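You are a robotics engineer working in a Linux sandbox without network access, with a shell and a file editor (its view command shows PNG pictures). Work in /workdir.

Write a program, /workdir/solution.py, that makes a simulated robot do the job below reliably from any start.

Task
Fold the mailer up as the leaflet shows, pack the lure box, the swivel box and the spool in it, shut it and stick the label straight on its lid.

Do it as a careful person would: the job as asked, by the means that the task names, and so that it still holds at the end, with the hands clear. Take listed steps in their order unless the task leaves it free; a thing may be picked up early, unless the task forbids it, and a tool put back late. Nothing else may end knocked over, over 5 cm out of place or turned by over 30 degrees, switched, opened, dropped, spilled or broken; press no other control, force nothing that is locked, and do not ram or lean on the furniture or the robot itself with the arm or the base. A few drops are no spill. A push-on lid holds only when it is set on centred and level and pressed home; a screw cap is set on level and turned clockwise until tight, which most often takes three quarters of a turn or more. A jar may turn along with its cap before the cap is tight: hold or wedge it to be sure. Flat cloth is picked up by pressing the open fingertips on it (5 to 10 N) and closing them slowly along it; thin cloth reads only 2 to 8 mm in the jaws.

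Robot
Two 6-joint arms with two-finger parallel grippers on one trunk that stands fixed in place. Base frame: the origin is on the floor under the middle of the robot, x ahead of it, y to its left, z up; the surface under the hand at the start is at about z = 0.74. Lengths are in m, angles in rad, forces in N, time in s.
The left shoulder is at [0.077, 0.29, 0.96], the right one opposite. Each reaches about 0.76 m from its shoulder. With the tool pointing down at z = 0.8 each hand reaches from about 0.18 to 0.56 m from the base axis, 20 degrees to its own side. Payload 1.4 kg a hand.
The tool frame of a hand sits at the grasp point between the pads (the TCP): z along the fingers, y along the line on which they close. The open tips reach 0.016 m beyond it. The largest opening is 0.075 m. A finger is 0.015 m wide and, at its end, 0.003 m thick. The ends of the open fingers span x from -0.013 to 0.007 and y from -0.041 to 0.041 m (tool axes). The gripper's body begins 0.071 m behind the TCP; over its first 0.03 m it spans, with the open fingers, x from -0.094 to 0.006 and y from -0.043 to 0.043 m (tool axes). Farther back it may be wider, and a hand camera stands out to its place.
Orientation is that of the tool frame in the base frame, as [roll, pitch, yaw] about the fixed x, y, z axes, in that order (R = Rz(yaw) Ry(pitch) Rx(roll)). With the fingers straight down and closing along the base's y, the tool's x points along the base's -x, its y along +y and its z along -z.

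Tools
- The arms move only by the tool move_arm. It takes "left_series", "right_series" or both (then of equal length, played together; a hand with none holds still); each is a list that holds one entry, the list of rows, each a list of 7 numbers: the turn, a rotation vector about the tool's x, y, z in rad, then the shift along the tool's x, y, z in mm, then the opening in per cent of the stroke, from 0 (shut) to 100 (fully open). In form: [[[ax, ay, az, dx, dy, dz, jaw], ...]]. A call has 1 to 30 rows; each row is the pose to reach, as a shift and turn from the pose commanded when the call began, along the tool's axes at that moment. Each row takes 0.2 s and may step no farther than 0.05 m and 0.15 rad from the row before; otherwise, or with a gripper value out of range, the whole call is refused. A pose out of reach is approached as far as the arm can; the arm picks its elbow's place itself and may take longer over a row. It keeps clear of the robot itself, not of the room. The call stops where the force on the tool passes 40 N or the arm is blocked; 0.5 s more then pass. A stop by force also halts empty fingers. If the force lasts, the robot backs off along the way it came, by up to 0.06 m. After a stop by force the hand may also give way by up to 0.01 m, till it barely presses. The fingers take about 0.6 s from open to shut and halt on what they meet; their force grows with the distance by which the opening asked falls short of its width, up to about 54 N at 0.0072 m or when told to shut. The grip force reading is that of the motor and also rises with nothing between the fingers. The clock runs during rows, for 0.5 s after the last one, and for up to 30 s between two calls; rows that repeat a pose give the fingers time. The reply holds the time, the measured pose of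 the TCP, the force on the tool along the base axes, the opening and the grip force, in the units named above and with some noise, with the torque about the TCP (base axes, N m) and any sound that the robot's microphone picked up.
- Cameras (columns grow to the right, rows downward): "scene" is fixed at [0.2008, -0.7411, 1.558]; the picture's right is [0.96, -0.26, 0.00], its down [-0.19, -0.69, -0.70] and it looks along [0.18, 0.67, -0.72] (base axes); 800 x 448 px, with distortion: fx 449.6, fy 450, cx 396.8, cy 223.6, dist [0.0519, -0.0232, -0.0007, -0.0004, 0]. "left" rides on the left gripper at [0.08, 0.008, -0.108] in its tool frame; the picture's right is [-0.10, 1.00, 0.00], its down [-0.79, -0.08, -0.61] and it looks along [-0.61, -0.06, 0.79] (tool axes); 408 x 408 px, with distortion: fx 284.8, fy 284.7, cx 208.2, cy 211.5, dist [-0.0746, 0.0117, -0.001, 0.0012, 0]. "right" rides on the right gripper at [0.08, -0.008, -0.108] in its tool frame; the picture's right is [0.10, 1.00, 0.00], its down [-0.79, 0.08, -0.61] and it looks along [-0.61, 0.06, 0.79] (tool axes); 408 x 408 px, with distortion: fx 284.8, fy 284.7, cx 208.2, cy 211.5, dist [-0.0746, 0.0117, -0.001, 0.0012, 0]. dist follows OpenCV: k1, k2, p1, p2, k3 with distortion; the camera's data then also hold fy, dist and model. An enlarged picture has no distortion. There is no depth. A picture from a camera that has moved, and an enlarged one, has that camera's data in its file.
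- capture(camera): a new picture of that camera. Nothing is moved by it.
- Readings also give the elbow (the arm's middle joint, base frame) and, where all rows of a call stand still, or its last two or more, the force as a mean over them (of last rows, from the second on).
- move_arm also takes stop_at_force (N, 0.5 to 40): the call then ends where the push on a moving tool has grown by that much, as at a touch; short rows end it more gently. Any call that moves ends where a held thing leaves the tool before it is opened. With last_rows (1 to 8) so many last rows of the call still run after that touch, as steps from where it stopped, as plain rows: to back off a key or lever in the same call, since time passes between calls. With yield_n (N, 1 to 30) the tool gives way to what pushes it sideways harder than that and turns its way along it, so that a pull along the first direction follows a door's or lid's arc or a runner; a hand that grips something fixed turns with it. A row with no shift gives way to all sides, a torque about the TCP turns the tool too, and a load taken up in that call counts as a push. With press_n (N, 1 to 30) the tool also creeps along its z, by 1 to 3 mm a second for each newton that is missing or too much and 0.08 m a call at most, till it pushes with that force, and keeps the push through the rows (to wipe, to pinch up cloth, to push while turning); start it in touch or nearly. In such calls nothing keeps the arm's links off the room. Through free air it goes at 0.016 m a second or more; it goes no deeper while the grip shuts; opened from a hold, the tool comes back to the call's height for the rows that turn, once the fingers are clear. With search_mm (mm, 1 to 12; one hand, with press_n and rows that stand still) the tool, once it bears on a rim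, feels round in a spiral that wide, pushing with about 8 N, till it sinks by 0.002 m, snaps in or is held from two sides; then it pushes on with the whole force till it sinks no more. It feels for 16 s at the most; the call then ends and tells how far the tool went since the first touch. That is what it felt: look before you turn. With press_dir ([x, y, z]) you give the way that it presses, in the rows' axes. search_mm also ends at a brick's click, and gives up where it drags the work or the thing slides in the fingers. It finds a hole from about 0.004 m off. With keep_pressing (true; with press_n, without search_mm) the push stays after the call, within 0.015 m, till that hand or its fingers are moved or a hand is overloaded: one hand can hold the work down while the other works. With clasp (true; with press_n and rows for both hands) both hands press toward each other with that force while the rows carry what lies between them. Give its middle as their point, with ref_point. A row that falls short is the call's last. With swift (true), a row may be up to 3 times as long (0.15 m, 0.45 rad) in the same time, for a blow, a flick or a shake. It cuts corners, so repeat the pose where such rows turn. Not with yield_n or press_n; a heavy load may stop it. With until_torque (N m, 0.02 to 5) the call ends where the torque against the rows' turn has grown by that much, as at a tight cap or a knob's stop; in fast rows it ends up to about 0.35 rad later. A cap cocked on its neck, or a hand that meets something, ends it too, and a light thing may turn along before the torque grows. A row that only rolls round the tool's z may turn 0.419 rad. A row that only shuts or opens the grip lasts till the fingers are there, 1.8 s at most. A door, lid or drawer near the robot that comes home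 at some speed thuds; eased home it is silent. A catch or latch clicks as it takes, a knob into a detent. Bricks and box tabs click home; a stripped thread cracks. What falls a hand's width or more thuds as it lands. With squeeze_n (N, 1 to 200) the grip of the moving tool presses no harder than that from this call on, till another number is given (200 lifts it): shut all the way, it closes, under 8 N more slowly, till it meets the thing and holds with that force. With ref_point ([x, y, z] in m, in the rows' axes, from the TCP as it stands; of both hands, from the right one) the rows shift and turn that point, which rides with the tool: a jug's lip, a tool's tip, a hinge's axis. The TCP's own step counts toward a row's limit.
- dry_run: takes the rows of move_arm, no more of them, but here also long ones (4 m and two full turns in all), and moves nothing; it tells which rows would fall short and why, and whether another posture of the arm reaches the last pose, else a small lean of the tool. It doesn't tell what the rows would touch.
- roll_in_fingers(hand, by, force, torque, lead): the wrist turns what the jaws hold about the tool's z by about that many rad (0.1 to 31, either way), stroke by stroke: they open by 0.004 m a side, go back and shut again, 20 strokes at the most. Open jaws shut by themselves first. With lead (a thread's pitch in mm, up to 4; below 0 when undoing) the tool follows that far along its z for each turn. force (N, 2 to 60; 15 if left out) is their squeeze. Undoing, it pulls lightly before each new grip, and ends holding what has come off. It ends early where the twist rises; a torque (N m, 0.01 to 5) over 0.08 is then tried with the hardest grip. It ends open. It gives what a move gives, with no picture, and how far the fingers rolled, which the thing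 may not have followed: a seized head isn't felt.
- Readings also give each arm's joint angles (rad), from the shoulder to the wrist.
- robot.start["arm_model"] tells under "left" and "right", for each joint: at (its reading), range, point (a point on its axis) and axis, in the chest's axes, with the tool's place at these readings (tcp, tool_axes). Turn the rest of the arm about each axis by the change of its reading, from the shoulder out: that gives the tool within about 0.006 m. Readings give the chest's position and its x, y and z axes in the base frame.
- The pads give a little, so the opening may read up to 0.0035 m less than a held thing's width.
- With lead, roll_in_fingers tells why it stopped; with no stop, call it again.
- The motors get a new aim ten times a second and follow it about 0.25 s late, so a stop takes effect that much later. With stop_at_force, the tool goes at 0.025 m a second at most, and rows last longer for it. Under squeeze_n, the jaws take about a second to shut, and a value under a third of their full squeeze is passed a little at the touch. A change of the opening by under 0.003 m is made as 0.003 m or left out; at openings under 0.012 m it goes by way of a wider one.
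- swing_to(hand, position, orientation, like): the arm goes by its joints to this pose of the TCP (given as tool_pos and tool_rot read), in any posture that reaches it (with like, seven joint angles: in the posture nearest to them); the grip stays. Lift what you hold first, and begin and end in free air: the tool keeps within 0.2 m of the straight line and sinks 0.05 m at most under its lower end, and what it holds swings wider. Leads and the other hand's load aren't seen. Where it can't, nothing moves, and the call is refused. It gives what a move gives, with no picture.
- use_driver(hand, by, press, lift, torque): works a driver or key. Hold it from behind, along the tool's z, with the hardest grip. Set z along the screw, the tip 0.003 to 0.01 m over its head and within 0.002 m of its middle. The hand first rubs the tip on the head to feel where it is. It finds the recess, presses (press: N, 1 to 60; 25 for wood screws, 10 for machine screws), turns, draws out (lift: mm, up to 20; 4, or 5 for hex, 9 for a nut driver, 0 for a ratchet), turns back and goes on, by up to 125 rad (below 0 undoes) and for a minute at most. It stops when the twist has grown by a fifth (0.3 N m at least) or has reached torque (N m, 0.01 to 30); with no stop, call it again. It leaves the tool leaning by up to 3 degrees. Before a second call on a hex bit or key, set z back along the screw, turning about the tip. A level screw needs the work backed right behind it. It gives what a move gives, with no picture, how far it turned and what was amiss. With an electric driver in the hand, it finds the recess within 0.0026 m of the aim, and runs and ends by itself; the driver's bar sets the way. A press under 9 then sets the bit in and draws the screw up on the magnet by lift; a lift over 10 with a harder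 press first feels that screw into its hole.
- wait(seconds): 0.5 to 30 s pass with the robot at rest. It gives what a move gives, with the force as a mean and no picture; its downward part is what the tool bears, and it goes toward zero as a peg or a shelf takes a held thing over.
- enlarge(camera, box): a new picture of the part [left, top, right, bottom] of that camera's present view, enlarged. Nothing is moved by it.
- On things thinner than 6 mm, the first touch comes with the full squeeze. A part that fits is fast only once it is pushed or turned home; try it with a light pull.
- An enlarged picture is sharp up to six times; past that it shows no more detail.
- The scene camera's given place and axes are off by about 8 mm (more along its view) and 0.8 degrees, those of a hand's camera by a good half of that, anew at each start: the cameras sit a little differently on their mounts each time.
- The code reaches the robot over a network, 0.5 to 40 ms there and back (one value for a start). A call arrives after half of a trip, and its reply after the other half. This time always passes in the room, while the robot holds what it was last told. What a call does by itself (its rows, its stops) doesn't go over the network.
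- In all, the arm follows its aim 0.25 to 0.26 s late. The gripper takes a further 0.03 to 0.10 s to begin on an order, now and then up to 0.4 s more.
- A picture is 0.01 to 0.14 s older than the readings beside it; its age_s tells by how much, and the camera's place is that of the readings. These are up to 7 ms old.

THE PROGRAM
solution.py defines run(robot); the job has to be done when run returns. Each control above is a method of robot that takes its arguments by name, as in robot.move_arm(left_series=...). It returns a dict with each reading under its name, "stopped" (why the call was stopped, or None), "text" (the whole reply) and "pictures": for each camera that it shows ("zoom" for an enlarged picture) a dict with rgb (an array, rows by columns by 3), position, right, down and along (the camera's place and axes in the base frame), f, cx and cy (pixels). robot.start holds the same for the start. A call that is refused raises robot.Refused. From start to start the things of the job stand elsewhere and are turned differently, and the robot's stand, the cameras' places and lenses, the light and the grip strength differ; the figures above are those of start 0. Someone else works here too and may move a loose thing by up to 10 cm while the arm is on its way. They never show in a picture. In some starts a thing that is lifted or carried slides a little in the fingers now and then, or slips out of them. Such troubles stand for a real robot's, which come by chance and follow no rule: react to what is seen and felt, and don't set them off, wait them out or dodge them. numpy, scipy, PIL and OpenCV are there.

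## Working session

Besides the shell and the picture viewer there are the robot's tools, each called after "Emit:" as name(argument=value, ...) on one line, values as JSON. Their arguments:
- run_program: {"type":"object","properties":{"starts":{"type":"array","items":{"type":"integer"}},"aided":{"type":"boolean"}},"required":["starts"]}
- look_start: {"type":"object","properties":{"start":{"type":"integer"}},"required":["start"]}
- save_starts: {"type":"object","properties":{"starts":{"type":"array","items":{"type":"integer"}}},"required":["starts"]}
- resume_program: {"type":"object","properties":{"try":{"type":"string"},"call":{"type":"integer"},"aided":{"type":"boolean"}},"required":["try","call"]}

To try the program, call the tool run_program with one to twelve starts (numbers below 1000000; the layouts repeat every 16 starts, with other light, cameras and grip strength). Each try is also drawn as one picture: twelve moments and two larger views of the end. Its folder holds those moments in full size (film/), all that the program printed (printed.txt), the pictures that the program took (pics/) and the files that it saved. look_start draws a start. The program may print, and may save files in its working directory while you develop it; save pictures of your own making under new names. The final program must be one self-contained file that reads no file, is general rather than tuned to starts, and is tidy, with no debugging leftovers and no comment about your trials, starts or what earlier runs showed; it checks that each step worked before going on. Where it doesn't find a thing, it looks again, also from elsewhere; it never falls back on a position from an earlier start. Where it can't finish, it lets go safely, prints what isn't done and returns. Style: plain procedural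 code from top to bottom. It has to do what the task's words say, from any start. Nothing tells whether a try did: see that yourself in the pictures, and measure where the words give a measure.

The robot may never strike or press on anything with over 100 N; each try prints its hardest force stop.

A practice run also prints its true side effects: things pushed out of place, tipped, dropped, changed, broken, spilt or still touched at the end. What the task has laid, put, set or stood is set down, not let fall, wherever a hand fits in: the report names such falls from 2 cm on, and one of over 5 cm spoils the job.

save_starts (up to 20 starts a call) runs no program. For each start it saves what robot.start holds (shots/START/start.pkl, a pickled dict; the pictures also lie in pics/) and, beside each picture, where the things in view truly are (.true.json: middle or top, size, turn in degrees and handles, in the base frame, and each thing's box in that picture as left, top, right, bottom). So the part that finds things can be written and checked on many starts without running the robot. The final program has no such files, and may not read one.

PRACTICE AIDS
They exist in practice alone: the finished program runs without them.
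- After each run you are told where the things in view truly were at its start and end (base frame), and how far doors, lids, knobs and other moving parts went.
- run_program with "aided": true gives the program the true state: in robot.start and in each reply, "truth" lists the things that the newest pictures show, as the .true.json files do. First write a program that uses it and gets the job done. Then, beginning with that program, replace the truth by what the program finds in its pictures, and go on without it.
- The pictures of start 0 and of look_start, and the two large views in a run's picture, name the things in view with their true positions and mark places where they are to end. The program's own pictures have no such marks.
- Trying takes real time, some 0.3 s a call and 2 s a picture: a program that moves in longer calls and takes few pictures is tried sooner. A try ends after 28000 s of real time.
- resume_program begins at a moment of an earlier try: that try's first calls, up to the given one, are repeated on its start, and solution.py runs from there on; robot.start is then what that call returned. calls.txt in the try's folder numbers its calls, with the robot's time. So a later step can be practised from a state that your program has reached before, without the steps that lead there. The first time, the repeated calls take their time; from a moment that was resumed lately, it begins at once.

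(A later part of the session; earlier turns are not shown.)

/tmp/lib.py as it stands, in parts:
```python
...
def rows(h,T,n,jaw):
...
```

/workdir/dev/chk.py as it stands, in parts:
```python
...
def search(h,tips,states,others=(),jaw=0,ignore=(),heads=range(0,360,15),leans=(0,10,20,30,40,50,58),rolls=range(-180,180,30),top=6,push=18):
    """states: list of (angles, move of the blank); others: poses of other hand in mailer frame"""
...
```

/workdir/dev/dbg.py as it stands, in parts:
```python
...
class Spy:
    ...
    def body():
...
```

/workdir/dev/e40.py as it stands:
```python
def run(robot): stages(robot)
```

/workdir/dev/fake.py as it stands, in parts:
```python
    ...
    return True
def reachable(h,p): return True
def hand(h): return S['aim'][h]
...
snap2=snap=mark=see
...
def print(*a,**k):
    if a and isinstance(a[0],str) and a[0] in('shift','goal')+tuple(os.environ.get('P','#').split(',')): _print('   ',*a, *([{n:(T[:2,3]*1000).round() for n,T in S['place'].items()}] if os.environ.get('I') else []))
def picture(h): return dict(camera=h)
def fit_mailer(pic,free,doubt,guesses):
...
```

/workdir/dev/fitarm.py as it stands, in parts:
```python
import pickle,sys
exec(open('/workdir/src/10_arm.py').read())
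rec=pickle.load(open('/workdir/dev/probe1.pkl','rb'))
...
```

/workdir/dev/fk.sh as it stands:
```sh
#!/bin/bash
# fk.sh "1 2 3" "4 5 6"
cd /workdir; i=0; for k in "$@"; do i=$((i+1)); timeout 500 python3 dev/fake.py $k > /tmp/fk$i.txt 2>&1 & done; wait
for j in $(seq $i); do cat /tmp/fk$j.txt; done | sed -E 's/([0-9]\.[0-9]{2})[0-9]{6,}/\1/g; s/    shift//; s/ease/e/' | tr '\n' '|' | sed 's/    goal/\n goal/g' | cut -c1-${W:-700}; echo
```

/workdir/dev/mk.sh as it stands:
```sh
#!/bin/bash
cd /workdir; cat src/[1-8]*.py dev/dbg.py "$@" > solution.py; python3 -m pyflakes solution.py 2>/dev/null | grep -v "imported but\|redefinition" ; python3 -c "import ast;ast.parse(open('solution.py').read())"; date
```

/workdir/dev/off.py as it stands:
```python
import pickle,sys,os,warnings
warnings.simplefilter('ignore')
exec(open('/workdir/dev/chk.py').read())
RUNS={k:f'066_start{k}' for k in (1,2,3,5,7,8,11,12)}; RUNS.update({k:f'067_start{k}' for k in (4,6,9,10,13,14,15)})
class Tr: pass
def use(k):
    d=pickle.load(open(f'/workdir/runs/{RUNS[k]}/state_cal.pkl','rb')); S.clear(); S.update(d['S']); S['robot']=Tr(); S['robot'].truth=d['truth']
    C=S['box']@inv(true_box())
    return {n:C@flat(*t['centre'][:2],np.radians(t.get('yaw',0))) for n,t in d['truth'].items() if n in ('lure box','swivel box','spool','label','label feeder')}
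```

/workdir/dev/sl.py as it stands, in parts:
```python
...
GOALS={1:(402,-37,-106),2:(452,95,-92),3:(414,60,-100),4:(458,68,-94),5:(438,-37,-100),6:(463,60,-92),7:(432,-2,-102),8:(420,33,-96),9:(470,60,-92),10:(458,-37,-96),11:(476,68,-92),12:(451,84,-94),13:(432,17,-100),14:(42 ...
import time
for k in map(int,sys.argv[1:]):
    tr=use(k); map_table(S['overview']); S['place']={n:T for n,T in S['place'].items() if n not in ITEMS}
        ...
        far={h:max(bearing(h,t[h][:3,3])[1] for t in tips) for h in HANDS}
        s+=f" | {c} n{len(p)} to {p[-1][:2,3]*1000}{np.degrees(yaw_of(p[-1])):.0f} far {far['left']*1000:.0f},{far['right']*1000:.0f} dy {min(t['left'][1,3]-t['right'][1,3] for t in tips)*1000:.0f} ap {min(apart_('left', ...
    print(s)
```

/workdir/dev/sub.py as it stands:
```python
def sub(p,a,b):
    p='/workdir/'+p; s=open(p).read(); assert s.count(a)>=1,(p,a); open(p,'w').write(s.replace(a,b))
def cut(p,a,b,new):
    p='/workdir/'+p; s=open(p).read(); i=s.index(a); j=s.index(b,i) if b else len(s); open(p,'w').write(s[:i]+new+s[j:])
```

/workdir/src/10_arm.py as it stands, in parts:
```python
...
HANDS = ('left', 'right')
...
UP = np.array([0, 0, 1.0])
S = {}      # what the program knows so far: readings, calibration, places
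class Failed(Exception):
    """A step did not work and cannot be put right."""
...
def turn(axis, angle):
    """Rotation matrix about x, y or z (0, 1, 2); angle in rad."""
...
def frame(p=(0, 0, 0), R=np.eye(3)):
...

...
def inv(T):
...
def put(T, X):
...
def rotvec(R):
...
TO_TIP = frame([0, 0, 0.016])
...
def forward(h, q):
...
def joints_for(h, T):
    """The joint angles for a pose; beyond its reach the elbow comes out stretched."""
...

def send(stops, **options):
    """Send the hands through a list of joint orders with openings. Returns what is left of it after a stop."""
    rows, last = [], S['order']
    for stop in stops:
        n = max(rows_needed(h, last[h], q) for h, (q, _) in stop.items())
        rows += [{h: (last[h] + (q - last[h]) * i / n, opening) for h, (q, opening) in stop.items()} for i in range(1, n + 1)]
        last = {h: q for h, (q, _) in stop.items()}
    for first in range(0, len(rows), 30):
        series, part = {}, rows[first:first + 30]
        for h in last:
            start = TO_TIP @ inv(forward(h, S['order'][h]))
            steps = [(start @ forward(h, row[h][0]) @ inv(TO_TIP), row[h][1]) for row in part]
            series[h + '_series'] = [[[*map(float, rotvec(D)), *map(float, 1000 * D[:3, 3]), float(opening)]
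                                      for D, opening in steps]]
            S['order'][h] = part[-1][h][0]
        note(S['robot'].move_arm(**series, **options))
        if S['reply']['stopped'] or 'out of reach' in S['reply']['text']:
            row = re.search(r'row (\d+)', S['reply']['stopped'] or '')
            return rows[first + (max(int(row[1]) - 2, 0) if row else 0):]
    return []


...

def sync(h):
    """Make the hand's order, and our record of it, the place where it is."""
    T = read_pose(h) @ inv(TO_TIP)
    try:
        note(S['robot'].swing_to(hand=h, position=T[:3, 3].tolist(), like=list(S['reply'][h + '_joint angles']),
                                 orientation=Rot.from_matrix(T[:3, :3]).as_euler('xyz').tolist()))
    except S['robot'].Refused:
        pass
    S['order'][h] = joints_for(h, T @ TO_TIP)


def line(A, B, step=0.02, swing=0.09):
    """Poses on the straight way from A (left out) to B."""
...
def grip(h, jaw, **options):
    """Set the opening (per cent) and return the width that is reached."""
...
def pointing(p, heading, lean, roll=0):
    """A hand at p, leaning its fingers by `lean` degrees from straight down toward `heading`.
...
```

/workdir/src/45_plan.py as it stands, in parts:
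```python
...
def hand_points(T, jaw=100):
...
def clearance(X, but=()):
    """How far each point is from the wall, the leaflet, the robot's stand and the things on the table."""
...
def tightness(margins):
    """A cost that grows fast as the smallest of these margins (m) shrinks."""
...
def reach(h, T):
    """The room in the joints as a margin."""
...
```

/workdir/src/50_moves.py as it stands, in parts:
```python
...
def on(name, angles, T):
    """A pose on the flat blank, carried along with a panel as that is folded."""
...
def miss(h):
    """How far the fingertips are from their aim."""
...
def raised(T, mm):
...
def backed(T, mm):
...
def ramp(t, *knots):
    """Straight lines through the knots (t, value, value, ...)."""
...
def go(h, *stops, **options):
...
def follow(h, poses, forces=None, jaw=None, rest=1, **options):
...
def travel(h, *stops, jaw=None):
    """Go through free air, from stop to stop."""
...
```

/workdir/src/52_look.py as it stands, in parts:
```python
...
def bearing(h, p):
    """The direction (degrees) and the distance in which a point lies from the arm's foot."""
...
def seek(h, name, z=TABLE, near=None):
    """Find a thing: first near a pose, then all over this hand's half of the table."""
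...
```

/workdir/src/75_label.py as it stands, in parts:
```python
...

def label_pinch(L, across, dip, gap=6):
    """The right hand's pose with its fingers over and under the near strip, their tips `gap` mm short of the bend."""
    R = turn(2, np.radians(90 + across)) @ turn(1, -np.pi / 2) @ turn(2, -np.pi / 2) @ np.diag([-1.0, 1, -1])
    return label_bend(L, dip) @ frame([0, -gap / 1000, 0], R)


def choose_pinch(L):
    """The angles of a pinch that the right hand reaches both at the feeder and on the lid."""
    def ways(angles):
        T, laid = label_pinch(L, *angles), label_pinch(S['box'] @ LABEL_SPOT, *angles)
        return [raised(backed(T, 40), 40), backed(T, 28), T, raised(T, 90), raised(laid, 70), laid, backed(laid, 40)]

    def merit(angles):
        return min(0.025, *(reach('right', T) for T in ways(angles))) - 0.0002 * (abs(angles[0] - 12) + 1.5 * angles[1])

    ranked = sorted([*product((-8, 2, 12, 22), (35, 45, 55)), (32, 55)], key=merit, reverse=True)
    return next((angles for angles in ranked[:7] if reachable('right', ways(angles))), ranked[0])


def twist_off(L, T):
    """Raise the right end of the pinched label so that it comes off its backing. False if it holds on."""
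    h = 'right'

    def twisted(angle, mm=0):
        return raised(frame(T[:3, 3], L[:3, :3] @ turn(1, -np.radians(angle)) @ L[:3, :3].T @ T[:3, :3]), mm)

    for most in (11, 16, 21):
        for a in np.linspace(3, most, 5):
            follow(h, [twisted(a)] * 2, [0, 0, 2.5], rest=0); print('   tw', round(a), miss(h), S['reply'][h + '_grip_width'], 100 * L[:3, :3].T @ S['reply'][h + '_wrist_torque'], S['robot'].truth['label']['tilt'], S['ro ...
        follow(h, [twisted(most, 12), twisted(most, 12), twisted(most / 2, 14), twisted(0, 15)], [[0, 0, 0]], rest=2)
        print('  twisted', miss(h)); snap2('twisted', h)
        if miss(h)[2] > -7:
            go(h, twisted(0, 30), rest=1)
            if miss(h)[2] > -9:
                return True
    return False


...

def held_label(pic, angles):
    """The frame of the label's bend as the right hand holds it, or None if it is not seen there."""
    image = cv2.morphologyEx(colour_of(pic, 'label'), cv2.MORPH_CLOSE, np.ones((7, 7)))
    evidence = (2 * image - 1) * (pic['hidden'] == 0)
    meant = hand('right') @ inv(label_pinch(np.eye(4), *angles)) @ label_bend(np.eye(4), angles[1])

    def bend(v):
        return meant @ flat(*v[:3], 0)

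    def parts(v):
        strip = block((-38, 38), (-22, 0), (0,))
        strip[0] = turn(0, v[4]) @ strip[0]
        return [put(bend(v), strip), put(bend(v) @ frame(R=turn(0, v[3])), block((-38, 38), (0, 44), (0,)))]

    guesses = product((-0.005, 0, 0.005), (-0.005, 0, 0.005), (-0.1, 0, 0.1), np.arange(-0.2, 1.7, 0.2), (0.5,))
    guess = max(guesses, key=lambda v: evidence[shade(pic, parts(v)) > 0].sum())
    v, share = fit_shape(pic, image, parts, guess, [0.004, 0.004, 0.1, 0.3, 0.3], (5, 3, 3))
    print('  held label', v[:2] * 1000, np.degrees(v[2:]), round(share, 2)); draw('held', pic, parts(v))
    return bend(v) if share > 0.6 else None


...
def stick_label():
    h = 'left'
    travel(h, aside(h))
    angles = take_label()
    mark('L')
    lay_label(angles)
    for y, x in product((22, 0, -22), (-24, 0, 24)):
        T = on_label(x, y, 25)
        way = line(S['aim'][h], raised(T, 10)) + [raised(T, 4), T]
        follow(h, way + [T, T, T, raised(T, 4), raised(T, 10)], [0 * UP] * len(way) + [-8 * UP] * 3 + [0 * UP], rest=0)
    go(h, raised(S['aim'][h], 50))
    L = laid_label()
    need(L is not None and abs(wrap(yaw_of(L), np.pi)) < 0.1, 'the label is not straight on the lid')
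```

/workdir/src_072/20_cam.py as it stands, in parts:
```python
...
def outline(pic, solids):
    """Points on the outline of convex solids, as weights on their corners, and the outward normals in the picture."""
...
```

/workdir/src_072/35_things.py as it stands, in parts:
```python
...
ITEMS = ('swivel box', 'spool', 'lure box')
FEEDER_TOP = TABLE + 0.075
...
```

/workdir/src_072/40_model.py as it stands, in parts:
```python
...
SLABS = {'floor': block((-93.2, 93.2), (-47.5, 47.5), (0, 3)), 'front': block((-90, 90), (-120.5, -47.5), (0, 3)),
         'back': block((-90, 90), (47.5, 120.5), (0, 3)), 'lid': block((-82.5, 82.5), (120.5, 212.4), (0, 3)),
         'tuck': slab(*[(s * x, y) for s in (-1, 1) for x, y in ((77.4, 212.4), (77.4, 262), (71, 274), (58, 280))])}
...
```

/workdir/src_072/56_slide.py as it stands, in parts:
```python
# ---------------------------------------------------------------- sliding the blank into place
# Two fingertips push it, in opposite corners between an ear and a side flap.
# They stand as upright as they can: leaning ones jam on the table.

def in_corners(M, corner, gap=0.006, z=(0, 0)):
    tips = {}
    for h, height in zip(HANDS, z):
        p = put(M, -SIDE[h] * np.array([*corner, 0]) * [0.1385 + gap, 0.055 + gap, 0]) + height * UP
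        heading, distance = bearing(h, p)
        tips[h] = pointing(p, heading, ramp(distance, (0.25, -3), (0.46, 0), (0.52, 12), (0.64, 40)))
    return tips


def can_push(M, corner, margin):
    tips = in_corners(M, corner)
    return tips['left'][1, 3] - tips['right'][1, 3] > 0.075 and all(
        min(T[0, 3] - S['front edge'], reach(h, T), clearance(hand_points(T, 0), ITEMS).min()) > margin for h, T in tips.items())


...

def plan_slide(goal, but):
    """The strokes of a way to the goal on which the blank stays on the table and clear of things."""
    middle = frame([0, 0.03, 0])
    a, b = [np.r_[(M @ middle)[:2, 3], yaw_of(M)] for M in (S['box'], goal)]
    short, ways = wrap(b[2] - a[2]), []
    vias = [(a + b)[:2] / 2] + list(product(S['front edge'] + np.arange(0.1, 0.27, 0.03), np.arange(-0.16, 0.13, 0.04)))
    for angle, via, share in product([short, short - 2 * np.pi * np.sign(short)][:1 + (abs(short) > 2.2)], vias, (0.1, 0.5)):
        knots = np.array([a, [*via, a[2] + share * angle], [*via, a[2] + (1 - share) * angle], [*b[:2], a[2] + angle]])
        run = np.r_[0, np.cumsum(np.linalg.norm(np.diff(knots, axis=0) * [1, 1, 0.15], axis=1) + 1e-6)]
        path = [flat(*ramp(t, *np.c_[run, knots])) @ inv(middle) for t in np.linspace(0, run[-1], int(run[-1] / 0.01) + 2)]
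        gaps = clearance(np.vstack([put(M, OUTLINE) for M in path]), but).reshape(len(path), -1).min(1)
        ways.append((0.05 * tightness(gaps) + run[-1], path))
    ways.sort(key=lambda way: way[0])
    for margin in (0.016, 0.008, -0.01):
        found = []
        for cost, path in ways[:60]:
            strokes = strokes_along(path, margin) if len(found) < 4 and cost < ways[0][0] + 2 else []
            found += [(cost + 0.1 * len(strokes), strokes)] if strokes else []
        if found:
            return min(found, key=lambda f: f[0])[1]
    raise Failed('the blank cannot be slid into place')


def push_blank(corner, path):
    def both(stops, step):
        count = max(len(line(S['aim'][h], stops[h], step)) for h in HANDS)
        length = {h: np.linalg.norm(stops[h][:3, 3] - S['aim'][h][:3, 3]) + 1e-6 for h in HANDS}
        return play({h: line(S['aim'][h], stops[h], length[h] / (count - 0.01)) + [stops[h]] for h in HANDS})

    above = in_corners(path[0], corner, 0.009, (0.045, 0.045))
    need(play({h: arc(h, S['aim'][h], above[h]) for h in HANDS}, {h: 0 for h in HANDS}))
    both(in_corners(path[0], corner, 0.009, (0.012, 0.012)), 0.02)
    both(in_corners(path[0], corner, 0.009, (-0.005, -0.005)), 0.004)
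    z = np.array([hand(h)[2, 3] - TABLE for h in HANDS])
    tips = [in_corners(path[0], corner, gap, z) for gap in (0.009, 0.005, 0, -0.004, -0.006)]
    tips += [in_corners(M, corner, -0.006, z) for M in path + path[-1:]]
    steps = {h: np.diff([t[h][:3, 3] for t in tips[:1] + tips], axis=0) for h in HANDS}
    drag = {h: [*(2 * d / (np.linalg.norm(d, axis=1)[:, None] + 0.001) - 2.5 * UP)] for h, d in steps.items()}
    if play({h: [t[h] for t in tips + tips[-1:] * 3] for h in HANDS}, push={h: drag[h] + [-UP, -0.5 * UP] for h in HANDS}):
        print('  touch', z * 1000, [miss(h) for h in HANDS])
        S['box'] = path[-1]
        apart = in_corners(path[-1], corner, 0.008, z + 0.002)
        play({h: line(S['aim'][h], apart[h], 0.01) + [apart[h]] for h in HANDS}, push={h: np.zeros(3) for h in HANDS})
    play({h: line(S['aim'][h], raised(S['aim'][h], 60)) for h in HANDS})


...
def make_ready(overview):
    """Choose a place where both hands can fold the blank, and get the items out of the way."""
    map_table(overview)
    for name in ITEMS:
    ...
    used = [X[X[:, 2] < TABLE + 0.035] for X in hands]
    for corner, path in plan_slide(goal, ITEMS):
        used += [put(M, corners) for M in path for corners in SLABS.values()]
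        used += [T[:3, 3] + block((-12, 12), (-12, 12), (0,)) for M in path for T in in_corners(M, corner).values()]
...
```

View /workdir/runs/074_start11/s155_fail.png

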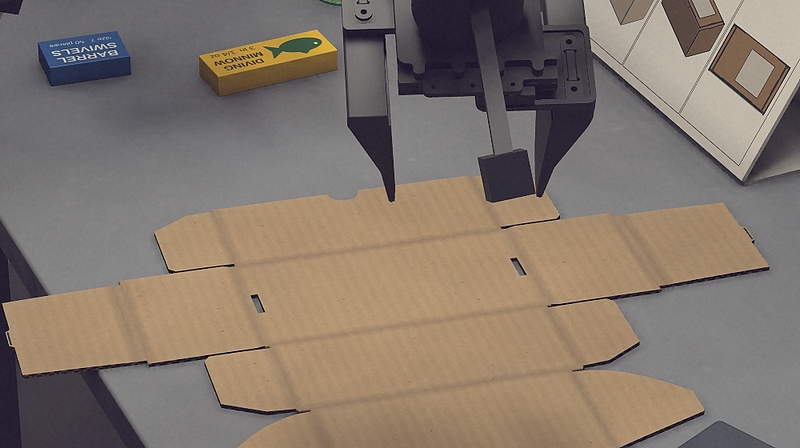

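```bash
cd /workdir && cp -r src src_074 && python3 - <<'EOF'
exec(open('dev/sub.py').read())
p='src/56_slide.py'
cut(p,'# Two fingertips push it','def plan_slide','''# Two fingertips push it, in opposite corners of its outline.
# They stand as upright as they can: leaning ones jam on the table.

EAR_CORNER, WING_CORNER = np.array([0.1385, 0.055, 0]), np.array([0.0875, 0.2105, 0])
CORNER_PAIRS = [dict(zip(hands, (-EAR_CORNER * [s, 1, 1], opposite * [s, 1, 1])))
                for opposite in (WING_CORNER, EAR_CORNER) for s in (-1, 1) for hands in (HANDS, HANDS[::-1])]


def in_corners(M, corners, gap=0.006, z=(0, 0)):
    tips = {}
    for h, height in zip(HANDS, z):
        p = put(M, corners[h] + gap * np.sign(corners[h])) + height * UP
        heading, distance = bearing(h, p)
        tips[h] = pointing(p, heading, ramp(distance, (0.25, -3), (0.46, 0), (0.52, 12), (0.64, 40)))
    return tips


def can_push(M, corners, margin):
    tips = in_corners(M, corners)
    apart = tips['left'][1, 3] - tips['right'][1, 3]
    return apart > 0.12 + 4 * margin and all(
        min(T[0, 3] - S['front edge'], (0.62 - bearing(h, T[:3, 3])[1]) / 5) > margin
        and min(reach(h, T), clearance(hand_points(T, 0), ITEMS).min()) > margin for h, T in tips.items())


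def strokes_along(path, margin):
    """The corners and the poses of each stroke that pushes the blank along the path; none if that can't be done."""
    strokes, first = [], 0
    for _ in range(4):
        end, k = max((next((i for i in range(first, len(path)) if not can_push(path[i], corners, margin)), len(path)), k)
                     for k, corners in enumerate(CORNER_PAIRS))
        if end == len(path):
            return strokes + [(CORNER_PAIRS[k], path[first:])]
        if end < first + 3:
            break
        strokes.append((CORNER_PAIRS[k], path[first:end - 1]))
        first = end - 2
    return []


''')
s=open(p).read()
s=s.replace('def push_blank(corner, path)','def push_blank(corners, path)').replace(', corner, ',', corners, ').replace('for corner, path in','for corners, path in').replace('in_corners(M, corner)','in_corners(M, corners)').replace("used += [put(M, corners) for M in path for corners in SLABS.values()]","used += [put(M, slab) for M in path for slab in SLABS.values()]")
open(p,'w').write(s)
EOF
sed -i 's/s+=f" | {c} n/s+=f" | {[i for i,x in enumerate(CORNER_PAIRS) if x is c][0]} n/' dev/sl.py; grep -n "^def cut" -A3 dev/sub.py; (python3 dev/sl.py 1 2 3 4 5 6 7 8 & python3 dev/sl.py 9 10 11 12 13 14 15; wait) | sort -n
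```

```text
3:def cut(p,a,b,new):
4-    p='/workdir/'+p; s=open(p).read(); i=s.index(a); j=s.index(b,i) if b else len(s); open(p,'w').write(s[:i]+new+s[j:])
1 from [ 479.9 -115.3] -174 edge 228 t0.3 | 0 n11 to [410. -51.]-165 far 458,537 dy 207 ap 0 | 6 n19 to [402. -37.]-106 far 538,376 dy 192 ap 94
2 from [469.2 -22.3] -79 edge 374 t0.2 | 5 n11 to [454.8  75.5]-90 far 473,406 dy 289 ap 112 | 6 n3 to [452.  95.]-92 far 343,512 dy 289 ap 126
3 from [524.6 -42.3] 139 edge 326 t0.7 | 4 n13 to [472.7   8.4]179 far 444,608 dy 126 ap 22 | 6 n24 to [414.  60.]-100 far 604,441 dy 118 ap 45
4 from [395.4 -16.3] -53 edge 266 t0.2 | 5 n17 to [458.  68.]-94 far 478,399 dy 280 ap 103
5 from [ 422.8 -160.5] -48 edge 214 t0.2 | 5 n19 to [438. -37.]-100 far 507,413 dy 263 ap 76
6 from [444.6 -39.4] -128 edge 274 t0.2 | 6 n17 to [463.  60.]-92 far 464,506 dy 293 ap 113
7 from [532.8 -35.7] 94 edge 217 t0.7 | 0 n31 to [412.3  -2.6]-161 far 556,528 dy 182 ap 7 | 6 n17 to [432.  -2.]-102 far 508,427 dy 211 ap 93
8 from [431.1 -62.8] -94 edge 269 t0.1 | 6 n12 to [420.  33.]-96 far 386,445 dy 298 ap 102
9 from [438.8  17.1] -62 edge 306 t0.1 | 5 n10 to [470.  60.]-92 far 486,424 dy 285 ap 111
10 from [ 446.6 -115.8] -89 edge 266 t0.1 | 6 n9 to [458. -37.]-96 far 423,458 dy 287 ap 73
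11 from [468.3 -74. ] 134 edge 327 t1.7 | 0 n26 to [474.6  69.5]-151 far 419,642 dy 128 ap 14 | 6 n17 to [476.  68.]-92 far 523,521 dy 246 ap 99
12 from [424.  -13.8] -122 edge 274 t0.1 | 6 n15 to [451.  84.]-94 far 421,501 dy 297 ap 111
13 from [455.   41.6] -156 edge 219 t0.2 | 6 n16 to [432.  17.]-100 far 522,439 dy 230 ap 97
14 from [ 398.7 -153.5] -87 edge 264 t0.1 | 6 n13 to [420. -37.]-104 far 413,407 dy 283 ap 59
15 from [359.  -70.6] -100 edge 208 t0.1 | 6 n11 to [445. -29.]-98 far 388,442 dy 303 ap 98
```

```bash
cd /workdir && python3 - <<'EOF'
exec(open('dev/sub.py').read())
p='src/56_slide.py'
cut(p,'def can_push','def plan_slide','''def push_cost(M, corners):
    """How awkward it is to push the blank by these corners."""
    tips = in_corners(M, corners)
    margins = [(tips['left'][1, 3] - tips['right'][1, 3] - 0.11) / 3]
    for h, T in tips.items():
        margins += [1.5 * (T[0, 3] - S['front edge'] - 0.008), (0.6 - bearing(h, T[:3, 3])[1]) / 3]
    if min(margins) > -0.03:
        margins += [m for h, T in tips.items() for m in (reach(h, T), clearance(hand_points(T, 0), ITEMS).min())]
    return 0.1 * tightness(margins)


def strokes_along(path):
    """The cheapest way to push the blank along the path: its cost, and the corners and poses of each stroke."""
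    plans = [(0, [(corners, [])]) for corners in CORNER_PAIRS]
    for M in path:
        costs = [push_cost(M, corners) for corners in CORNER_PAIRS]
        plans = [(total + cost, strokes[:-1] + [(strokes[-1][0], strokes[-1][1] + [M])]) for (total, strokes), cost in zip(plans, costs)]
        least, done = min(plans, key=lambda plan: plan[0])
        if len(done[-1][1]) > 3:
            plans = [min(plan, (least + 0.25 + 2 * cost, done + [(corners, [M])]), key=lambda plan: plan[0])
                     for plan, corners, cost in zip(plans, CORNER_PAIRS, costs)]
    return min(plans, key=lambda plan: plan[0])


def can_push(corners, path):
    tips = [in_corners(M, corners) for M in path[:-1:3] + path[-1:]]
    return reachable({h: [t[h] for t in tips] for h in HANDS})


''')
cut(p,"    ways.sort(key=lambda way: way[0])","def push_blank",'''    plans = []
    for cost, path in sorted(ways, key=lambda way: way[0])[:60]:
        if sum(total < cost for total, _ in plans) < 3:
            pushing, strokes = strokes_along(path)
            plans.append((cost + pushing, strokes))
    plans = [strokes for _, strokes in sorted(plans, key=lambda plan: plan[0])]
    return next((strokes for strokes in plans[:10] if all(can_push(*stroke) for stroke in strokes)), plans[0])


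''')
p='src/10_arm.py'
cut(p,'def reachable','def sync','''def reachable(paths):
    """Whether the robot finds that the hands can go through their lists of poses, clear of its own body."""
    series = {}
    for h, poses in paths.items():
        start = TO_TIP @ inv(forward(h, S['order'][h]))
        series[h + '_series'] = [[row(start @ forward(h, joints_for(h, T) - S['offset'][h]), S['jaw'][h]) for T in poses]]
    try:
        return 'short' not in S['robot'].dry_run(**series)['text']
    except S['robot'].Refused:
        return False


''')
sub(p,'''def send(stops''','''def row(T, opening):
    """The robot's row for a pose of the fingertips, given in the tool's frame."""
    D = T @ inv(TO_TIP)
    return [*map(float, rotvec(D)), *map(float, 1000 * D[:3, 3]), float(opening)]


def send(stops''')
sub(p,'''            steps = [(start @ forward(h, row[h][0]) @ inv(TO_TIP), row[h][1]) for row in part]
            series[h + '_series'] = [[[*map(float, rotvec(D)), *map(float, 1000 * D[:3, 3]), float(opening)]
                                      for D, opening in steps]]
''','''            series[h + '_series'] = [[row(start @ forward(h, stop[h][0]), stop[h][1]) for stop in part]]
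''')
sub(p,'''            row = re.search(r'row (\\d+)', S['reply']['stopped'] or '')
            return rows[first + (max(int(row[1]) - 2, 0) if row else 0):]''','''            number = re.search(r'row (\\d+)', S['reply']['stopped'] or '')
            return rows[first + (max(int(number[1]) - 2, 0) if number else 0):]''')
sub('src/75_label.py',"reachable('right', ways(angles))","reachable({'right': ways(angles)})")
sub('dev/fake.py',"def reachable(h,p)","def reachable(p)")
sub('dev/sl.py',"import time","import time\ndef reachable(p): return True")
EOF
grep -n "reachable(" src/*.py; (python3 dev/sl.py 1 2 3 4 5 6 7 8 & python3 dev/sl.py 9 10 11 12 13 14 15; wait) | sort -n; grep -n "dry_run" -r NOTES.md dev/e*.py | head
```

```text
src/10_arm.py:241:def reachable(paths):
src/56_slide.py:47:    return reachable({h: [t[h] for t in tips] for h in HANDS})
src/75_label.py:31:    return next((angles for angles in ranked[:7] if reachable({'right': ways(angles)})), ranked[0])
1 from [ 479.9 -115.3] -174 edge 228 t1.1 | 0 n10 to [408.  -91.6]-161 far 458,537 dy 185 ap -31 | 6 n22 to [402. -37.]-106 far 546,376 dy 209 ap 106
2 from [469.2 -22.3] -79 edge 374 t1.0 | 5 n14 to [452.  95.]-92 far 473,430 dy 285 ap 111
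3 from [524.6 -42.3] 139 edge 326 t3.0 | 0 n21 to [483.5  69.9]-175 far 444,559 dy 256 ap 90 | 6 n23 to [414.  60.]-100 far 584,445 dy 146 ap 37
4 from [395.4 -16.3] -53 edge 266 t0.2 | 5 n17 to [458.  68.]-94 far 478,399 dy 280 ap 103
5 from [ 422.8 -160.5] -48 edge 214 t0.3 | 5 n19 to [438. -37.]-100 far 507,413 dy 263 ap 76
6 from [444.6 -39.4] -128 edge 274 t0.3 | 6 n17 to [463.  60.]-92 far 464,506 dy 293 ap 113
7 from [532.8 -35.7] 94 edge 217 t2.2 | 0 n31 to [411.8  26.7]-164 far 556,523 dy 199 ap 23 | 6 n18 to [432.  -2.]-102 far 504,427 dy 199 ap 69
8 from [431.1 -62.8] -94 edge 269 t0.2 | 6 n12 to [420.  33.]-96 far 386,445 dy 298 ap 102
9 from [438.8  17.1] -62 edge 306 t0.2 | 5 n10 to [470.  60.]-92 far 486,424 dy 285 ap 111
10 from [ 446.6 -115.8] -89 edge 266 t0.2 | 6 n9 to [458. -37.]-96 far 423,458 dy 287 ap 73
11 from [468.3 -74. ] 134 edge 327 t4.9 | 0 n29 to [485.  109.9]-176 far 419,568 dy 262 ap 118 | 6 n24 to [476.  68.]-92 far 578,521 dy 140 ap 16
12 from [424.  -13.8] -122 edge 274 t0.2 | 6 n15 to [451.  84.]-94 far 421,501 dy 297 ap 111
13 from [455.   41.6] -156 edge 219 t0.3 | 6 n16 to [432.  17.]-100 far 522,439 dy 230 ap 97
14 from [ 398.7 -153.5] -87 edge 264 t0.2 | 6 n13 to [420. -37.]-104 far 413,407 dy 283 ap 59
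15 from [359.  -70.6] -100 edge 208 t0.2 | 6 n11 to [445. -29.]-98 far 388,442 dy 303 ap 98
```

```bash
cd /workdir && python3 - <<'EOF'
exec(open('dev/sub.py').read())
p='src/75_label.py'
cut(p,'def twist_off','def held_label','''def twist_off(L, T, most):
    """Raise the right end of the pinched label by this angle so that it comes off its backing. False if it holds on."""
    h = 'right'

    def twisted(angle, mm=0):
        return raised(frame(T[:3, 3], L[:3, :3] @ turn(1, -np.radians(angle)) @ L[:3, :3].T @ T[:3, :3]), mm)

    follow(h, [twisted(a) for a in np.repeat(np.linspace(3, most, 5), 4)], np.linspace(0 * UP, 2.5 * UP, 3))
    follow(h, [twisted(most, 12), twisted(most, 12), twisted(most / 2, 14), twisted(0, 15)], [0 * UP], rest=2)
    print('  twisted', miss(h)); snap2('twisted', h)
    if miss(h)[2] > -7:
        go(h, twisted(0, 30), rest=1)
    return miss(h)[2] > -7


def take_label():
    """Pinch the label's free strip and twist it off the feeder. Returns the angles of the pinch."""
    h, gap = 'right', 4.5
    for attempt in range(6):
        L = S['place']['feeder'] = seek(h, 'label', FEEDER_TOP, S['place']['feeder'])
        angles = choose_pinch(L)
        T = label_pinch(L, *angles, gap)
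        travel(h, raised(backed(T, 40), 40), jaw=46)
        go(h, backed(T, 28), rest=1)
        go(h, T, step=0.01, rest=1)
        width = grip(h, 0)
        print('  label', angles, gap, width, miss(h)); snap2('pinch', h)
        if width < 0.001 and twist_off(L, frame(hand(h)[:3, 3], T[:3, :3]), 11 + 2 * attempt):
            go(h, raised(T, 90))
            return angles
        gap += 3 if width >= 0.001 else -1.5
        go(h, T, push=np.zeros(3), jaw=46, rest=3)
        go(h, backed(T, 30), raised(backed(T, 40), 60))
    raise Failed('the label did not come off the feeder')


''')
sub(p,"def label_pinch(L, across, dip, gap=6)","def label_pinch(L, across, dip, gap=4.5)")
sub(p,'''        way = line(S['aim'][h], raised(T, 10)) + [raised(T, 4), T]
        follow(h, way + [T, T, T, raised(T, 4), raised(T, 10)], [0 * UP] * len(way) + [-8 * UP] * 3 + [0 * UP], rest=0)''','''        way = line(S['aim'][h], raised(T, 10)) + [raised(T, 6), raised(T, 2), T]
        follow(h, way + [T, T, T, raised(T, 4), raised(T, 10)], np.outer([0] * len(way) + [4, 8, 8, 0], -UP), rest=0)''')
EOF
grep -h "twisted" runs/074_start*/out.txt runs/073_start*/out.txt | cut -c1-60; grep -h "  label (" runs/074_start*/out.txt | cut -c1-80; sed -i 's/^def picture(h): return dict(camera=h)/def picture(h): return dict(camera=h)\ndef held_label(pic,angles): return hand("right") @ inv(label_pinch(np.eye(4), *angles)) @ label_bend(np.eye(4), angles[1])/' dev/fake.py;  W=600 dev/fk.sh "1 3 5 7" "11 2 9 15"
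```

```text
  twisted [ 0.9  1.1 -0.1]
  twisted [0.5 0.8 0.4]
  twisted [ 0.8  1.5 -0.1]
  twisted [ 0.9  0.7 -1.4]
  twisted [-3.1 -1.  -2.1]
  twisted [  0.6  -1.2 -13.3]
  twisted [  0.   -1.1 -13.1]
  twisted [ -0.   -1.5 -12.8]
  twisted [1.1 0.9 0.3]
  twisted [-0.1 -0.5 -9.9]
  twisted [ 0.7  0.1 -8.8]
  twisted [ 0.2 -0.1 -9.4]
  twisted [ 1.   0.3 -8.8]
  twisted [-2.  -0.6 -8.2]
  twisted [-1.3  0.3 -7. ]
  twisted [-3.8 -0.2 -7.9]
  twisted [-9.4 -0.3 -5.2]
  twisted [ 0.4  1.1 -0.5]
  twisted [0.9 0.5 2.1]
  twisted [0.9 0.7 0.2]
  twisted [-1.4 -0.8 -2. ]
  twisted [-2.8 -0.6 -2.9]
  label (12, 35) 6 0.0002 [-1.5 -0.5  0.1]
  label (2, 35) 6 0.0002 [-5.2 -2.7  0.8]
  label (12, 35) 6 0.0004 [-1.2 -3.5  1.1]
  label (22, 35) 6 0.0003 [-0.2  1.8 -0.6]
  label (32, 55) 6 0.0002 [ 1.4  1.5 -1.1]
  label (2, 35) 6 0.0 [-1.9 -0.1  0.7]
  label (2, 35) 4 0.0003 [-0.6 -2.2  2.4]

 goal [402. -37.] -106.0 0.22 0.46| left [402. -37.] -105.99 e 29 29| right [396. -37.] -105.99 e 24 30| left [402. -37.] -105.99 e 38 38| left [421. -61.] -72.0 e 38 22| left [420. -45.] -90.0 e -90 29| right [420. -45.] -90.0 e 69 69| right [420. -45.] -80.0 e -3 20|FAILED the label is not straight on the lid|1 rows 3831 pick.l cl=-50; push_blank.l ap=-58; push_blank.r ap=-58; slide_to.l ap=-44; take_label.r cl=-70; twist_off.r cl=-37; lay_label.r cl=-18|
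 goal [414.  60.] -100.0 0.32 0.56| left [414.  60.] -100.00 e 35 35| right [414.  52.] -98.00 e 18 31| left [414.  52.] -96.00 e 24 28| left [470.   9.] -58.00 e 34 22| left [458.  44.] -84.0 e -93 21| right [458.  44.] -84.0 e 46 46| right [464.  25.] -59.99 e 4 25|FAILED the label is not straight on the lid|3 rows 3901 twist_off.r cl=-1|
 goal [438. -37.] -100.0 0.21 0.47| left [438. -37.] -100.00 e 39 39| right [438. -37.] -100.00 e 36 36| left [438. -37.] -100.00 e 47 47| left [439. -45.] -68.0 e 38 24| left [438. -42.] -88.0 e -86 25| right [438. -42.] -88.0 e 66 66| right [439. -45.] -68.0 e -31 22|5 rows 3604 pick.l cl=-43; twist_off.r cl=-1|
 goal [432.  -2.] -102.0 0.21 0.52| left [407.  25.] -110.0 e 10 19| right [395.   1.] -106.0 e -32 34| left [389.   6.] -92.0 e -11 24| left [439. -45.] -68.0 e 34 24| left [432.  25.] -82.0 e -90 23| right [432.  25.] -82.0 e 65 65| right [451.  -2.] -59.99 e -10 24|7 rows 3742 push_blank.l ap=3; push_blank.r ap=3; twist_off.r cl=-1|
 goal [476.  68.] -92.0 0.32 0.57| left [476.  68.] -92.00 e 19 19| right [476.  68.] -92.0 e 24 24| left [476.  68.] -92.00 e 28 28| left [489.  44.] -52.0 e 39 26| left [476.  76.] -84.0 e -99 23| right [476.  76.] -84.0 e 39 39| right [488.  41.] -64.0 e 2 19|11 rows 3812 push_blank.l ap=4; push_blank.r ap=4 cl=-7; twist_off.r cl=-1|
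 goal [452.  95.] -92.0 0.37 0.56| left [445.  79.] -92.0 e 49 38| right [439.  63.] -92.0 e 19 28| left [439.  71.] -92.0 e 18 25| left [483.  33.] -54.0 e 38 25| left [483.  33.] -96.00 e -94 40| right [483.  33.] -88.0 e -46 38| right [483.  33.] -64.0 e -34 20|2 rows 3589 twist_off.r cl=-1|
 goal [470.  60.] -92.0 0.30 0.62| left [470.  60.] -91.99 e 47 47| right [470.  60.] -91.99 e 34 34| left [470.  60.] -91.99 e 45 45| left [483.  36.] -54.0 e 38 25| left [482.  36.] -86.0 e -84 23| right [482.  36.] -86.0 e 58 58| right [483.  33.] -58.00 e -34 22|FAILED the label is not straight on the lid|9 rows 3552 twist_off.r cl=-1|
 goal [445. -29.] -98.0 0.20 0.50| left [445. -29.] -97.99 e 58 58| right [445. -29.] -97.99 e 29 29| left [445. -29.] -97.99 e 45 45| left [445. -29.] -66.0 e 39 23| left [445. -29.] -88.0 e -77 39| right [445. -29.] -88.0 e 69 69| right [445. -26.] -70.0 e -35 23|FAILED the label is not straight on the lid|15 rows 3433 take_label.r cl=-107; twist_off.r cl=-74; lay_label.r cl=-60|
```

```bash
cd /workdir && grep -n "^FEEDER_TOP" src/*.py; dev/mk.sh dev/e40.py
```

```text
src/35_things.py:7:FEEDER_TOP = TABLE + 0.075
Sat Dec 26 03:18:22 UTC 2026
```

Emit:
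run_program(starts=[17,18,19,20,21,23,25,27,28,29,30,31], aided=true)

```text
start 17: the program ran to its end; ended at 470 s after 249 calls; force stops 0; side effects: tackle mailer front is still touched; picture: runs/075_start17/film.png
truly, at the start (base frame, m): mailer middle [0.478, -0.111, 0.741], turned -173.0 degrees; lure box middle [0.569, 0.213, 0.748], turned 32.0 degrees; mailer inside top [0.479, -0.115, 0.743], turned -173.0 degrees; swivel box middle [0.404, 0.155, 0.748], turned 34.0 degrees; spool middle [0.563, 0.09, 0.748], turned -62.0 degrees; label middle [0.341, -0.488, 0.815], turned -94.0 degrees; mailer right front ear middle [0.359, -0.042, 0.741], turned to -0.0 degrees (shut 90.0, open 0.0); mailer right wall top middle [0.31, -0.13, 0.741], turned to 0.0 degrees (shut 90.0, open 0.0); mailer right inner wall middle [0.271, -0.135, 0.741], turned to 0.0 degrees (shut 90.0, open 0.0); mailer right outer wall middle [0.349, -0.126, 0.741], turned to -0.0 degrees (shut 90.0, open 0.0); mailer front wall middle [0.469, -0.028, 0.741], turned to -0.0 degrees (shut 90.0, open 0.0); mailer right back ear middle [0.378, -0.205, 0.741], turned to 0.0 degrees (shut 90.0, open 0.0); mailer right lid wing middle [0.39, -0.287, 0.741], turned to 0.0 degrees (shut 90.0, open 0.0); mailer back wall middle [0.488, -0.194, 0.741], turned to -0.0 degrees (shut 90.0, open 0.0); mailer left front ear middle [0.579, -0.016, 0.741], turned to -0.0 degrees (shut 90.0, open 0.0); mailer lid middle [0.497, -0.276, 0.741], turned to -0.0 degrees (shut 90.0, open 0.0)
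truly, at the end (base frame, m): mailer middle [0.405, -0.031, 0.741], turned -106.0 degrees; lure box middle [0.425, 0.362, 0.748], turned 10.0 degrees; swivel box middle [0.352, 0.22, 0.748], turned -15.0 degrees; spool middle [0.533, 0.303, 0.748], turned -24.0 degrees; label middle [0.341, -0.488, 0.815], turned -94.0 degrees; mailer right front ear middle [0.354, -0.111, 0.777], turned to 89.4 degrees (shut 90.0, open 0.0); mailer right inner wall middle [0.382, -0.115, 0.781], turned to 107.0 degrees (shut 90.0, open 0.0); mailer right outer wall middle [0.38, -0.121, 0.778], turned to 89.8 degrees (shut 90.0, open 0.0); mailer right wall top middle [0.381, -0.118, 0.816], turned to 72.2 degrees (shut 90.0, open 0.0); mailer front wall middle [0.359, -0.018, 0.778], turned to 89.0 degrees (shut 90.0, open 0.0); mailer left inner wall middle [0.428, 0.052, 0.779], turned to 94.2 degrees (shut 90.0, open 0.0); mailer left wall top middle [0.429, 0.056, 0.815], turned to 85.3 degrees (shut 90.0, open 0.0); mailer left outer wall middle [0.43, 0.059, 0.778], turned to 89.6 degrees (shut 90.0, open 0.0); mailer right back ear middle [0.448, -0.137, 0.776], turned to 89.3 degrees (shut 90.0, open 0.0); mailer left back ear middle [0.497, 0.037, 0.775], turned to 89.1 degrees (shut 90.0, open 0.0); mailer back wall middle [0.483, -0.053, 0.757], turned to 25.8 degrees (shut 90.0, open 0.0)
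truly, parts that move: mailer right front ear turns from 90 (shut) to 0 (open) degrees: -0 at the start, -0 to 167 on the way, 89.4 at the end; mailer right wall top turns from 90 (shut) to 0 (open) degrees: 0 at the start, 0 to 90.5 on the way, 72.2 at the end; mailer right inner wall turns from 90 (shut) to 0 (open) degrees: 0 at the start, 0 to 110.7 on the way, 107 at the end; mailer right outer wall turns from 90 (shut) to 0 (open) degrees: -0 at the start, -0 to 90 on the way, 89.8 at the end; mailer front wall turns from 90 (shut) to 0 (open) degrees: -0 at the start, -0.3 to 89.5 on the way, 89 at the end; mailer right back ear turns from 90 (shut) to 0 (open) degrees: 0 at the start, -0.5 to 127.5 on the way, 89.3 at the end; mailer right lid wing turns from 90 (shut) to 0 (open) degrees: 0 at the start, 0 to 0.5 on the way, 0.4 at the end; mailer back wall turns from 90 (shut) to 0 (open) degrees: -0 at the start, -0 to 74.4 on the way, 25.8 at the end
1291 s; == H2 225 434 | FAILED fold a move was cut short ['fold_up:1602', 'fold_side:1575', 'lock_side:1528', 'go:919', 'need:915']

start 18: the program ran to its end; ended at 482 s after 257 calls; force stops 0; side effects: none; picture: runs/075_start18/film.png
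truly, at the start (base frame, m): mailer middle [0.468, -0.023, 0.741], turned -80.0 degrees; lure box middle [0.467, 0.388, 0.748], turned -25.0 degrees; mailer inside top [0.472, -0.023, 0.743], turned -80.0 degrees; swivel box middle [0.696, 0.338, 0.748], turned -46.0 degrees; spool middle [0.581, 0.271, 0.748], turned 166.0 degrees; label middle [0.647, -0.343, 0.815], turned -63.0 degrees; mailer front wall middle [0.386, -0.038, 0.741], turned to -0.0 degrees (shut 90.0, open 0.0); mailer left front ear middle [0.368, 0.072, 0.741], turned to -0.0 degrees (shut 90.0, open 0.0); mailer right front ear middle [0.406, -0.147, 0.741], turned to -0.0 degrees (shut 90.0, open 0.0); mailer left inner wall middle [0.432, 0.182, 0.741], turned to 0.0 degrees (shut 90.0, open 0.0); mailer left wall top middle [0.439, 0.144, 0.741], turned to 0.0 degrees (shut 90.0, open 0.0); mailer left outer wall middle [0.446, 0.105, 0.741], turned to -0.0 degrees (shut 90.0, open 0.0); mailer right outer wall middle [0.49, -0.151, 0.741], turned to -0.0 degrees (shut 90.0, open 0.0); mailer right wall top middle [0.497, -0.191, 0.741], turned to 0.0 degrees (shut 90.0, open 0.0); mailer back wall middle [0.551, -0.009, 0.741], turned to -0.0 degrees (shut 90.0, open 0.0); mailer left back ear middle [0.53, 0.1, 0.741], turned to 0.0 degrees (shut 90.0, open 0.0)
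truly, at the end (base frame, m): mailer middle [0.488, 0.044, 0.741], turned -55.0 degrees; swivel box middle [0.696, 0.338, 0.748], turned -46.0 degrees; spool middle [0.612, 0.44, 0.748], turned 116.0 degrees; label middle [0.647, -0.343, 0.815], turned -63.0 degrees; mailer left lid wing middle [0.464, 0.16, 0.859], turned to -1.5 degrees (shut 90.0, open 0.0); mailer front wall middle [0.449, 0.017, 0.778], turned to 90.0 degrees (shut 90.0, open 0.0); mailer left wall top middle [0.436, 0.118, 0.815], turned to 83.1 degrees (shut 90.0, open 0.0); mailer right outer wall middle [0.541, -0.033, 0.778], turned to 89.7 degrees (shut 90.0, open 0.0); mailer lid middle [0.525, 0.07, 0.86], turned to 3.7 degrees (shut 90.0, open 0.0); mailer left outer wall middle [0.435, 0.121, 0.778], turned to 89.7 degrees (shut 90.0, open 0.0); mailer right lid wing middle [0.58, -0.022, 0.858], turned to 17.2 degrees (shut 90.0, open 0.0); mailer left inner wall middle [0.439, 0.115, 0.78], turned to 96.3 degrees (shut 90.0, open 0.0); mailer back wall middle [0.527, 0.071, 0.778], turned to 89.7 degrees (shut 90.0, open 0.0); mailer tuck flap middle [0.522, 0.068, 0.939], turned to -1.4 degrees (shut 90.0, open 0.0); mailer left front ear middle [0.415, 0.103, 0.776], turned to 89.4 degrees (shut 90.0, open 0.0); leaflet middle [0.944, 0.353, 0.873], turned -92.0 degrees
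truly, parts that move: mailer front wall turns from 90 (shut) to 0 (open) degrees: -0 at the start, -0.3 to 91.1 on the way, 90 at the end; mailer left front ear turns from 90 (shut) to 0 (open) degrees: -0 at the start, -0 to 166.9 on the way, 89.4 at the end; mailer right front ear turns from 90 (shut) to 0 (open) degrees: -0 at the start, -0 to 167.1 on the way, 89.4 at the end; mailer left inner wall turns from 90 (shut) to 0 (open) degrees: 0 at the start, 0 to 108.5 on the way, 96.3 at the end; mailer left wall top turns from 90 (shut) to 0 (open) degrees: 0 at the start, 0 to 91.6 on the way, 83.1 at the end; mailer left outer wall turns from 90 (shut) to 0 (open) degrees: -0 at the start, -0 to 89.9 on the way, 89.7 at the end; mailer right outer wall turns from 90 (shut) to 0 (open) degrees: -0 at the start, -0 to 90 on the way, 89.7 at the end; mailer right wall top turns from 90 (shut) to 0 (open) degrees: 0 at the start, 0 to 90.6 on the way, 82.9 at the end
1392 s; == fold 213 420 | FAILED pack the swivel box could not be packed ['packing:2092', 'pack:1688']

start 19: the program ran to its end; ended at 542 s after 298 calls; force stops 0; side effects: post swivels on the floor; post swivels was dropped, not set down; picture: runs/075_start19/film.png
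truly, at the start (base frame, m): mailer middle [0.52, -0.037, 0.741], turned 140.0 degrees; lure box middle [0.631, 0.274, 0.748], turned -120.0 degrees; mailer inside top [0.518, -0.04, 0.743], turned 140.0 degrees; swivel box middle [0.541, 0.171, 0.748], turned -83.0 degrees; spool middle [0.429, 0.295, 0.748], turned 16.0 degrees; label middle [0.536, -0.369, 0.815], turned -104.0 degrees; mailer right lid wing middle [0.331, -0.092, 0.741], turned to 0.0 degrees (shut 90.0, open 0.0); mailer lid middle [0.412, -0.164, 0.741], turned to -0.0 degrees (shut 90.0, open 0.0); mailer tuck flap middle [0.361, -0.224, 0.741], turned to -0.0 degrees (shut 90.0, open 0.0); mailer right back ear middle [0.382, -0.028, 0.741], turned to 0.0 degrees (shut 90.0, open 0.0); mailer back wall middle [0.466, -0.101, 0.741], turned to -0.0 degrees (shut 90.0, open 0.0); mailer right outer wall middle [0.421, 0.047, 0.741], turned to -0.0 degrees (shut 90.0, open 0.0); mailer right wall top middle [0.391, 0.073, 0.741], turned to 0.0 degrees (shut 90.0, open 0.0); mailer left lid wing middle [0.496, -0.233, 0.741], turned to 0.0 degrees (shut 90.0, open 0.0); mailer right inner wall middle [0.361, 0.098, 0.741], turned to 0.0 degrees (shut 90.0, open 0.0); mailer left back ear middle [0.551, -0.172, 0.741], turned to 0.0 degrees (shut 90.0, open 0.0)
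truly, at the end (base frame, m): mailer middle [0.467, 0.014, 0.741], turned -56.0 degrees; lure box middle [0.617, 0.381, 0.748], turned -172.0 degrees; mailer inside top [0.471, 0.017, 0.743], turned -56.0 degrees; swivel box middle [0.223, 0.276, 0.008], turned 158.0 degrees; spool middle [0.386, 0.381, 0.748], turned -49.0 degrees; label middle [0.536, -0.369, 0.815], turned -104.0 degrees; mailer left lid wing middle [0.445, 0.13, 0.859], turned to 0.1 degrees (shut 90.0, open 0.0); mailer tuck flap middle [0.503, 0.039, 0.939], turned to -1.0 degrees (shut 90.0, open 0.0); mailer lid middle [0.506, 0.041, 0.86], turned to 3.3 degrees (shut 90.0, open 0.0); mailer back wall middle [0.507, 0.041, 0.778], turned to 89.2 degrees (shut 90.0, open 0.0); mailer left inner wall middle [0.419, 0.086, 0.78], turned to 96.0 degrees (shut 90.0, open 0.0); mailer left outer wall middle [0.415, 0.092, 0.778], turned to 89.6 degrees (shut 90.0, open 0.0); mailer right front ear middle [0.496, -0.075, 0.776], turned to 89.4 degrees (shut 90.0, open 0.0); mailer right wall top middle [0.518, -0.06, 0.815], turned to 83.2 degrees (shut 90.0, open 0.0); mailer right lid wing middle [0.559, -0.053, 0.859], turned to 17.7 degrees (shut 90.0, open 0.0); mailer front wall middle [0.428, -0.012, 0.778], turned to 90.2 degrees (shut 90.0, open 0.0)
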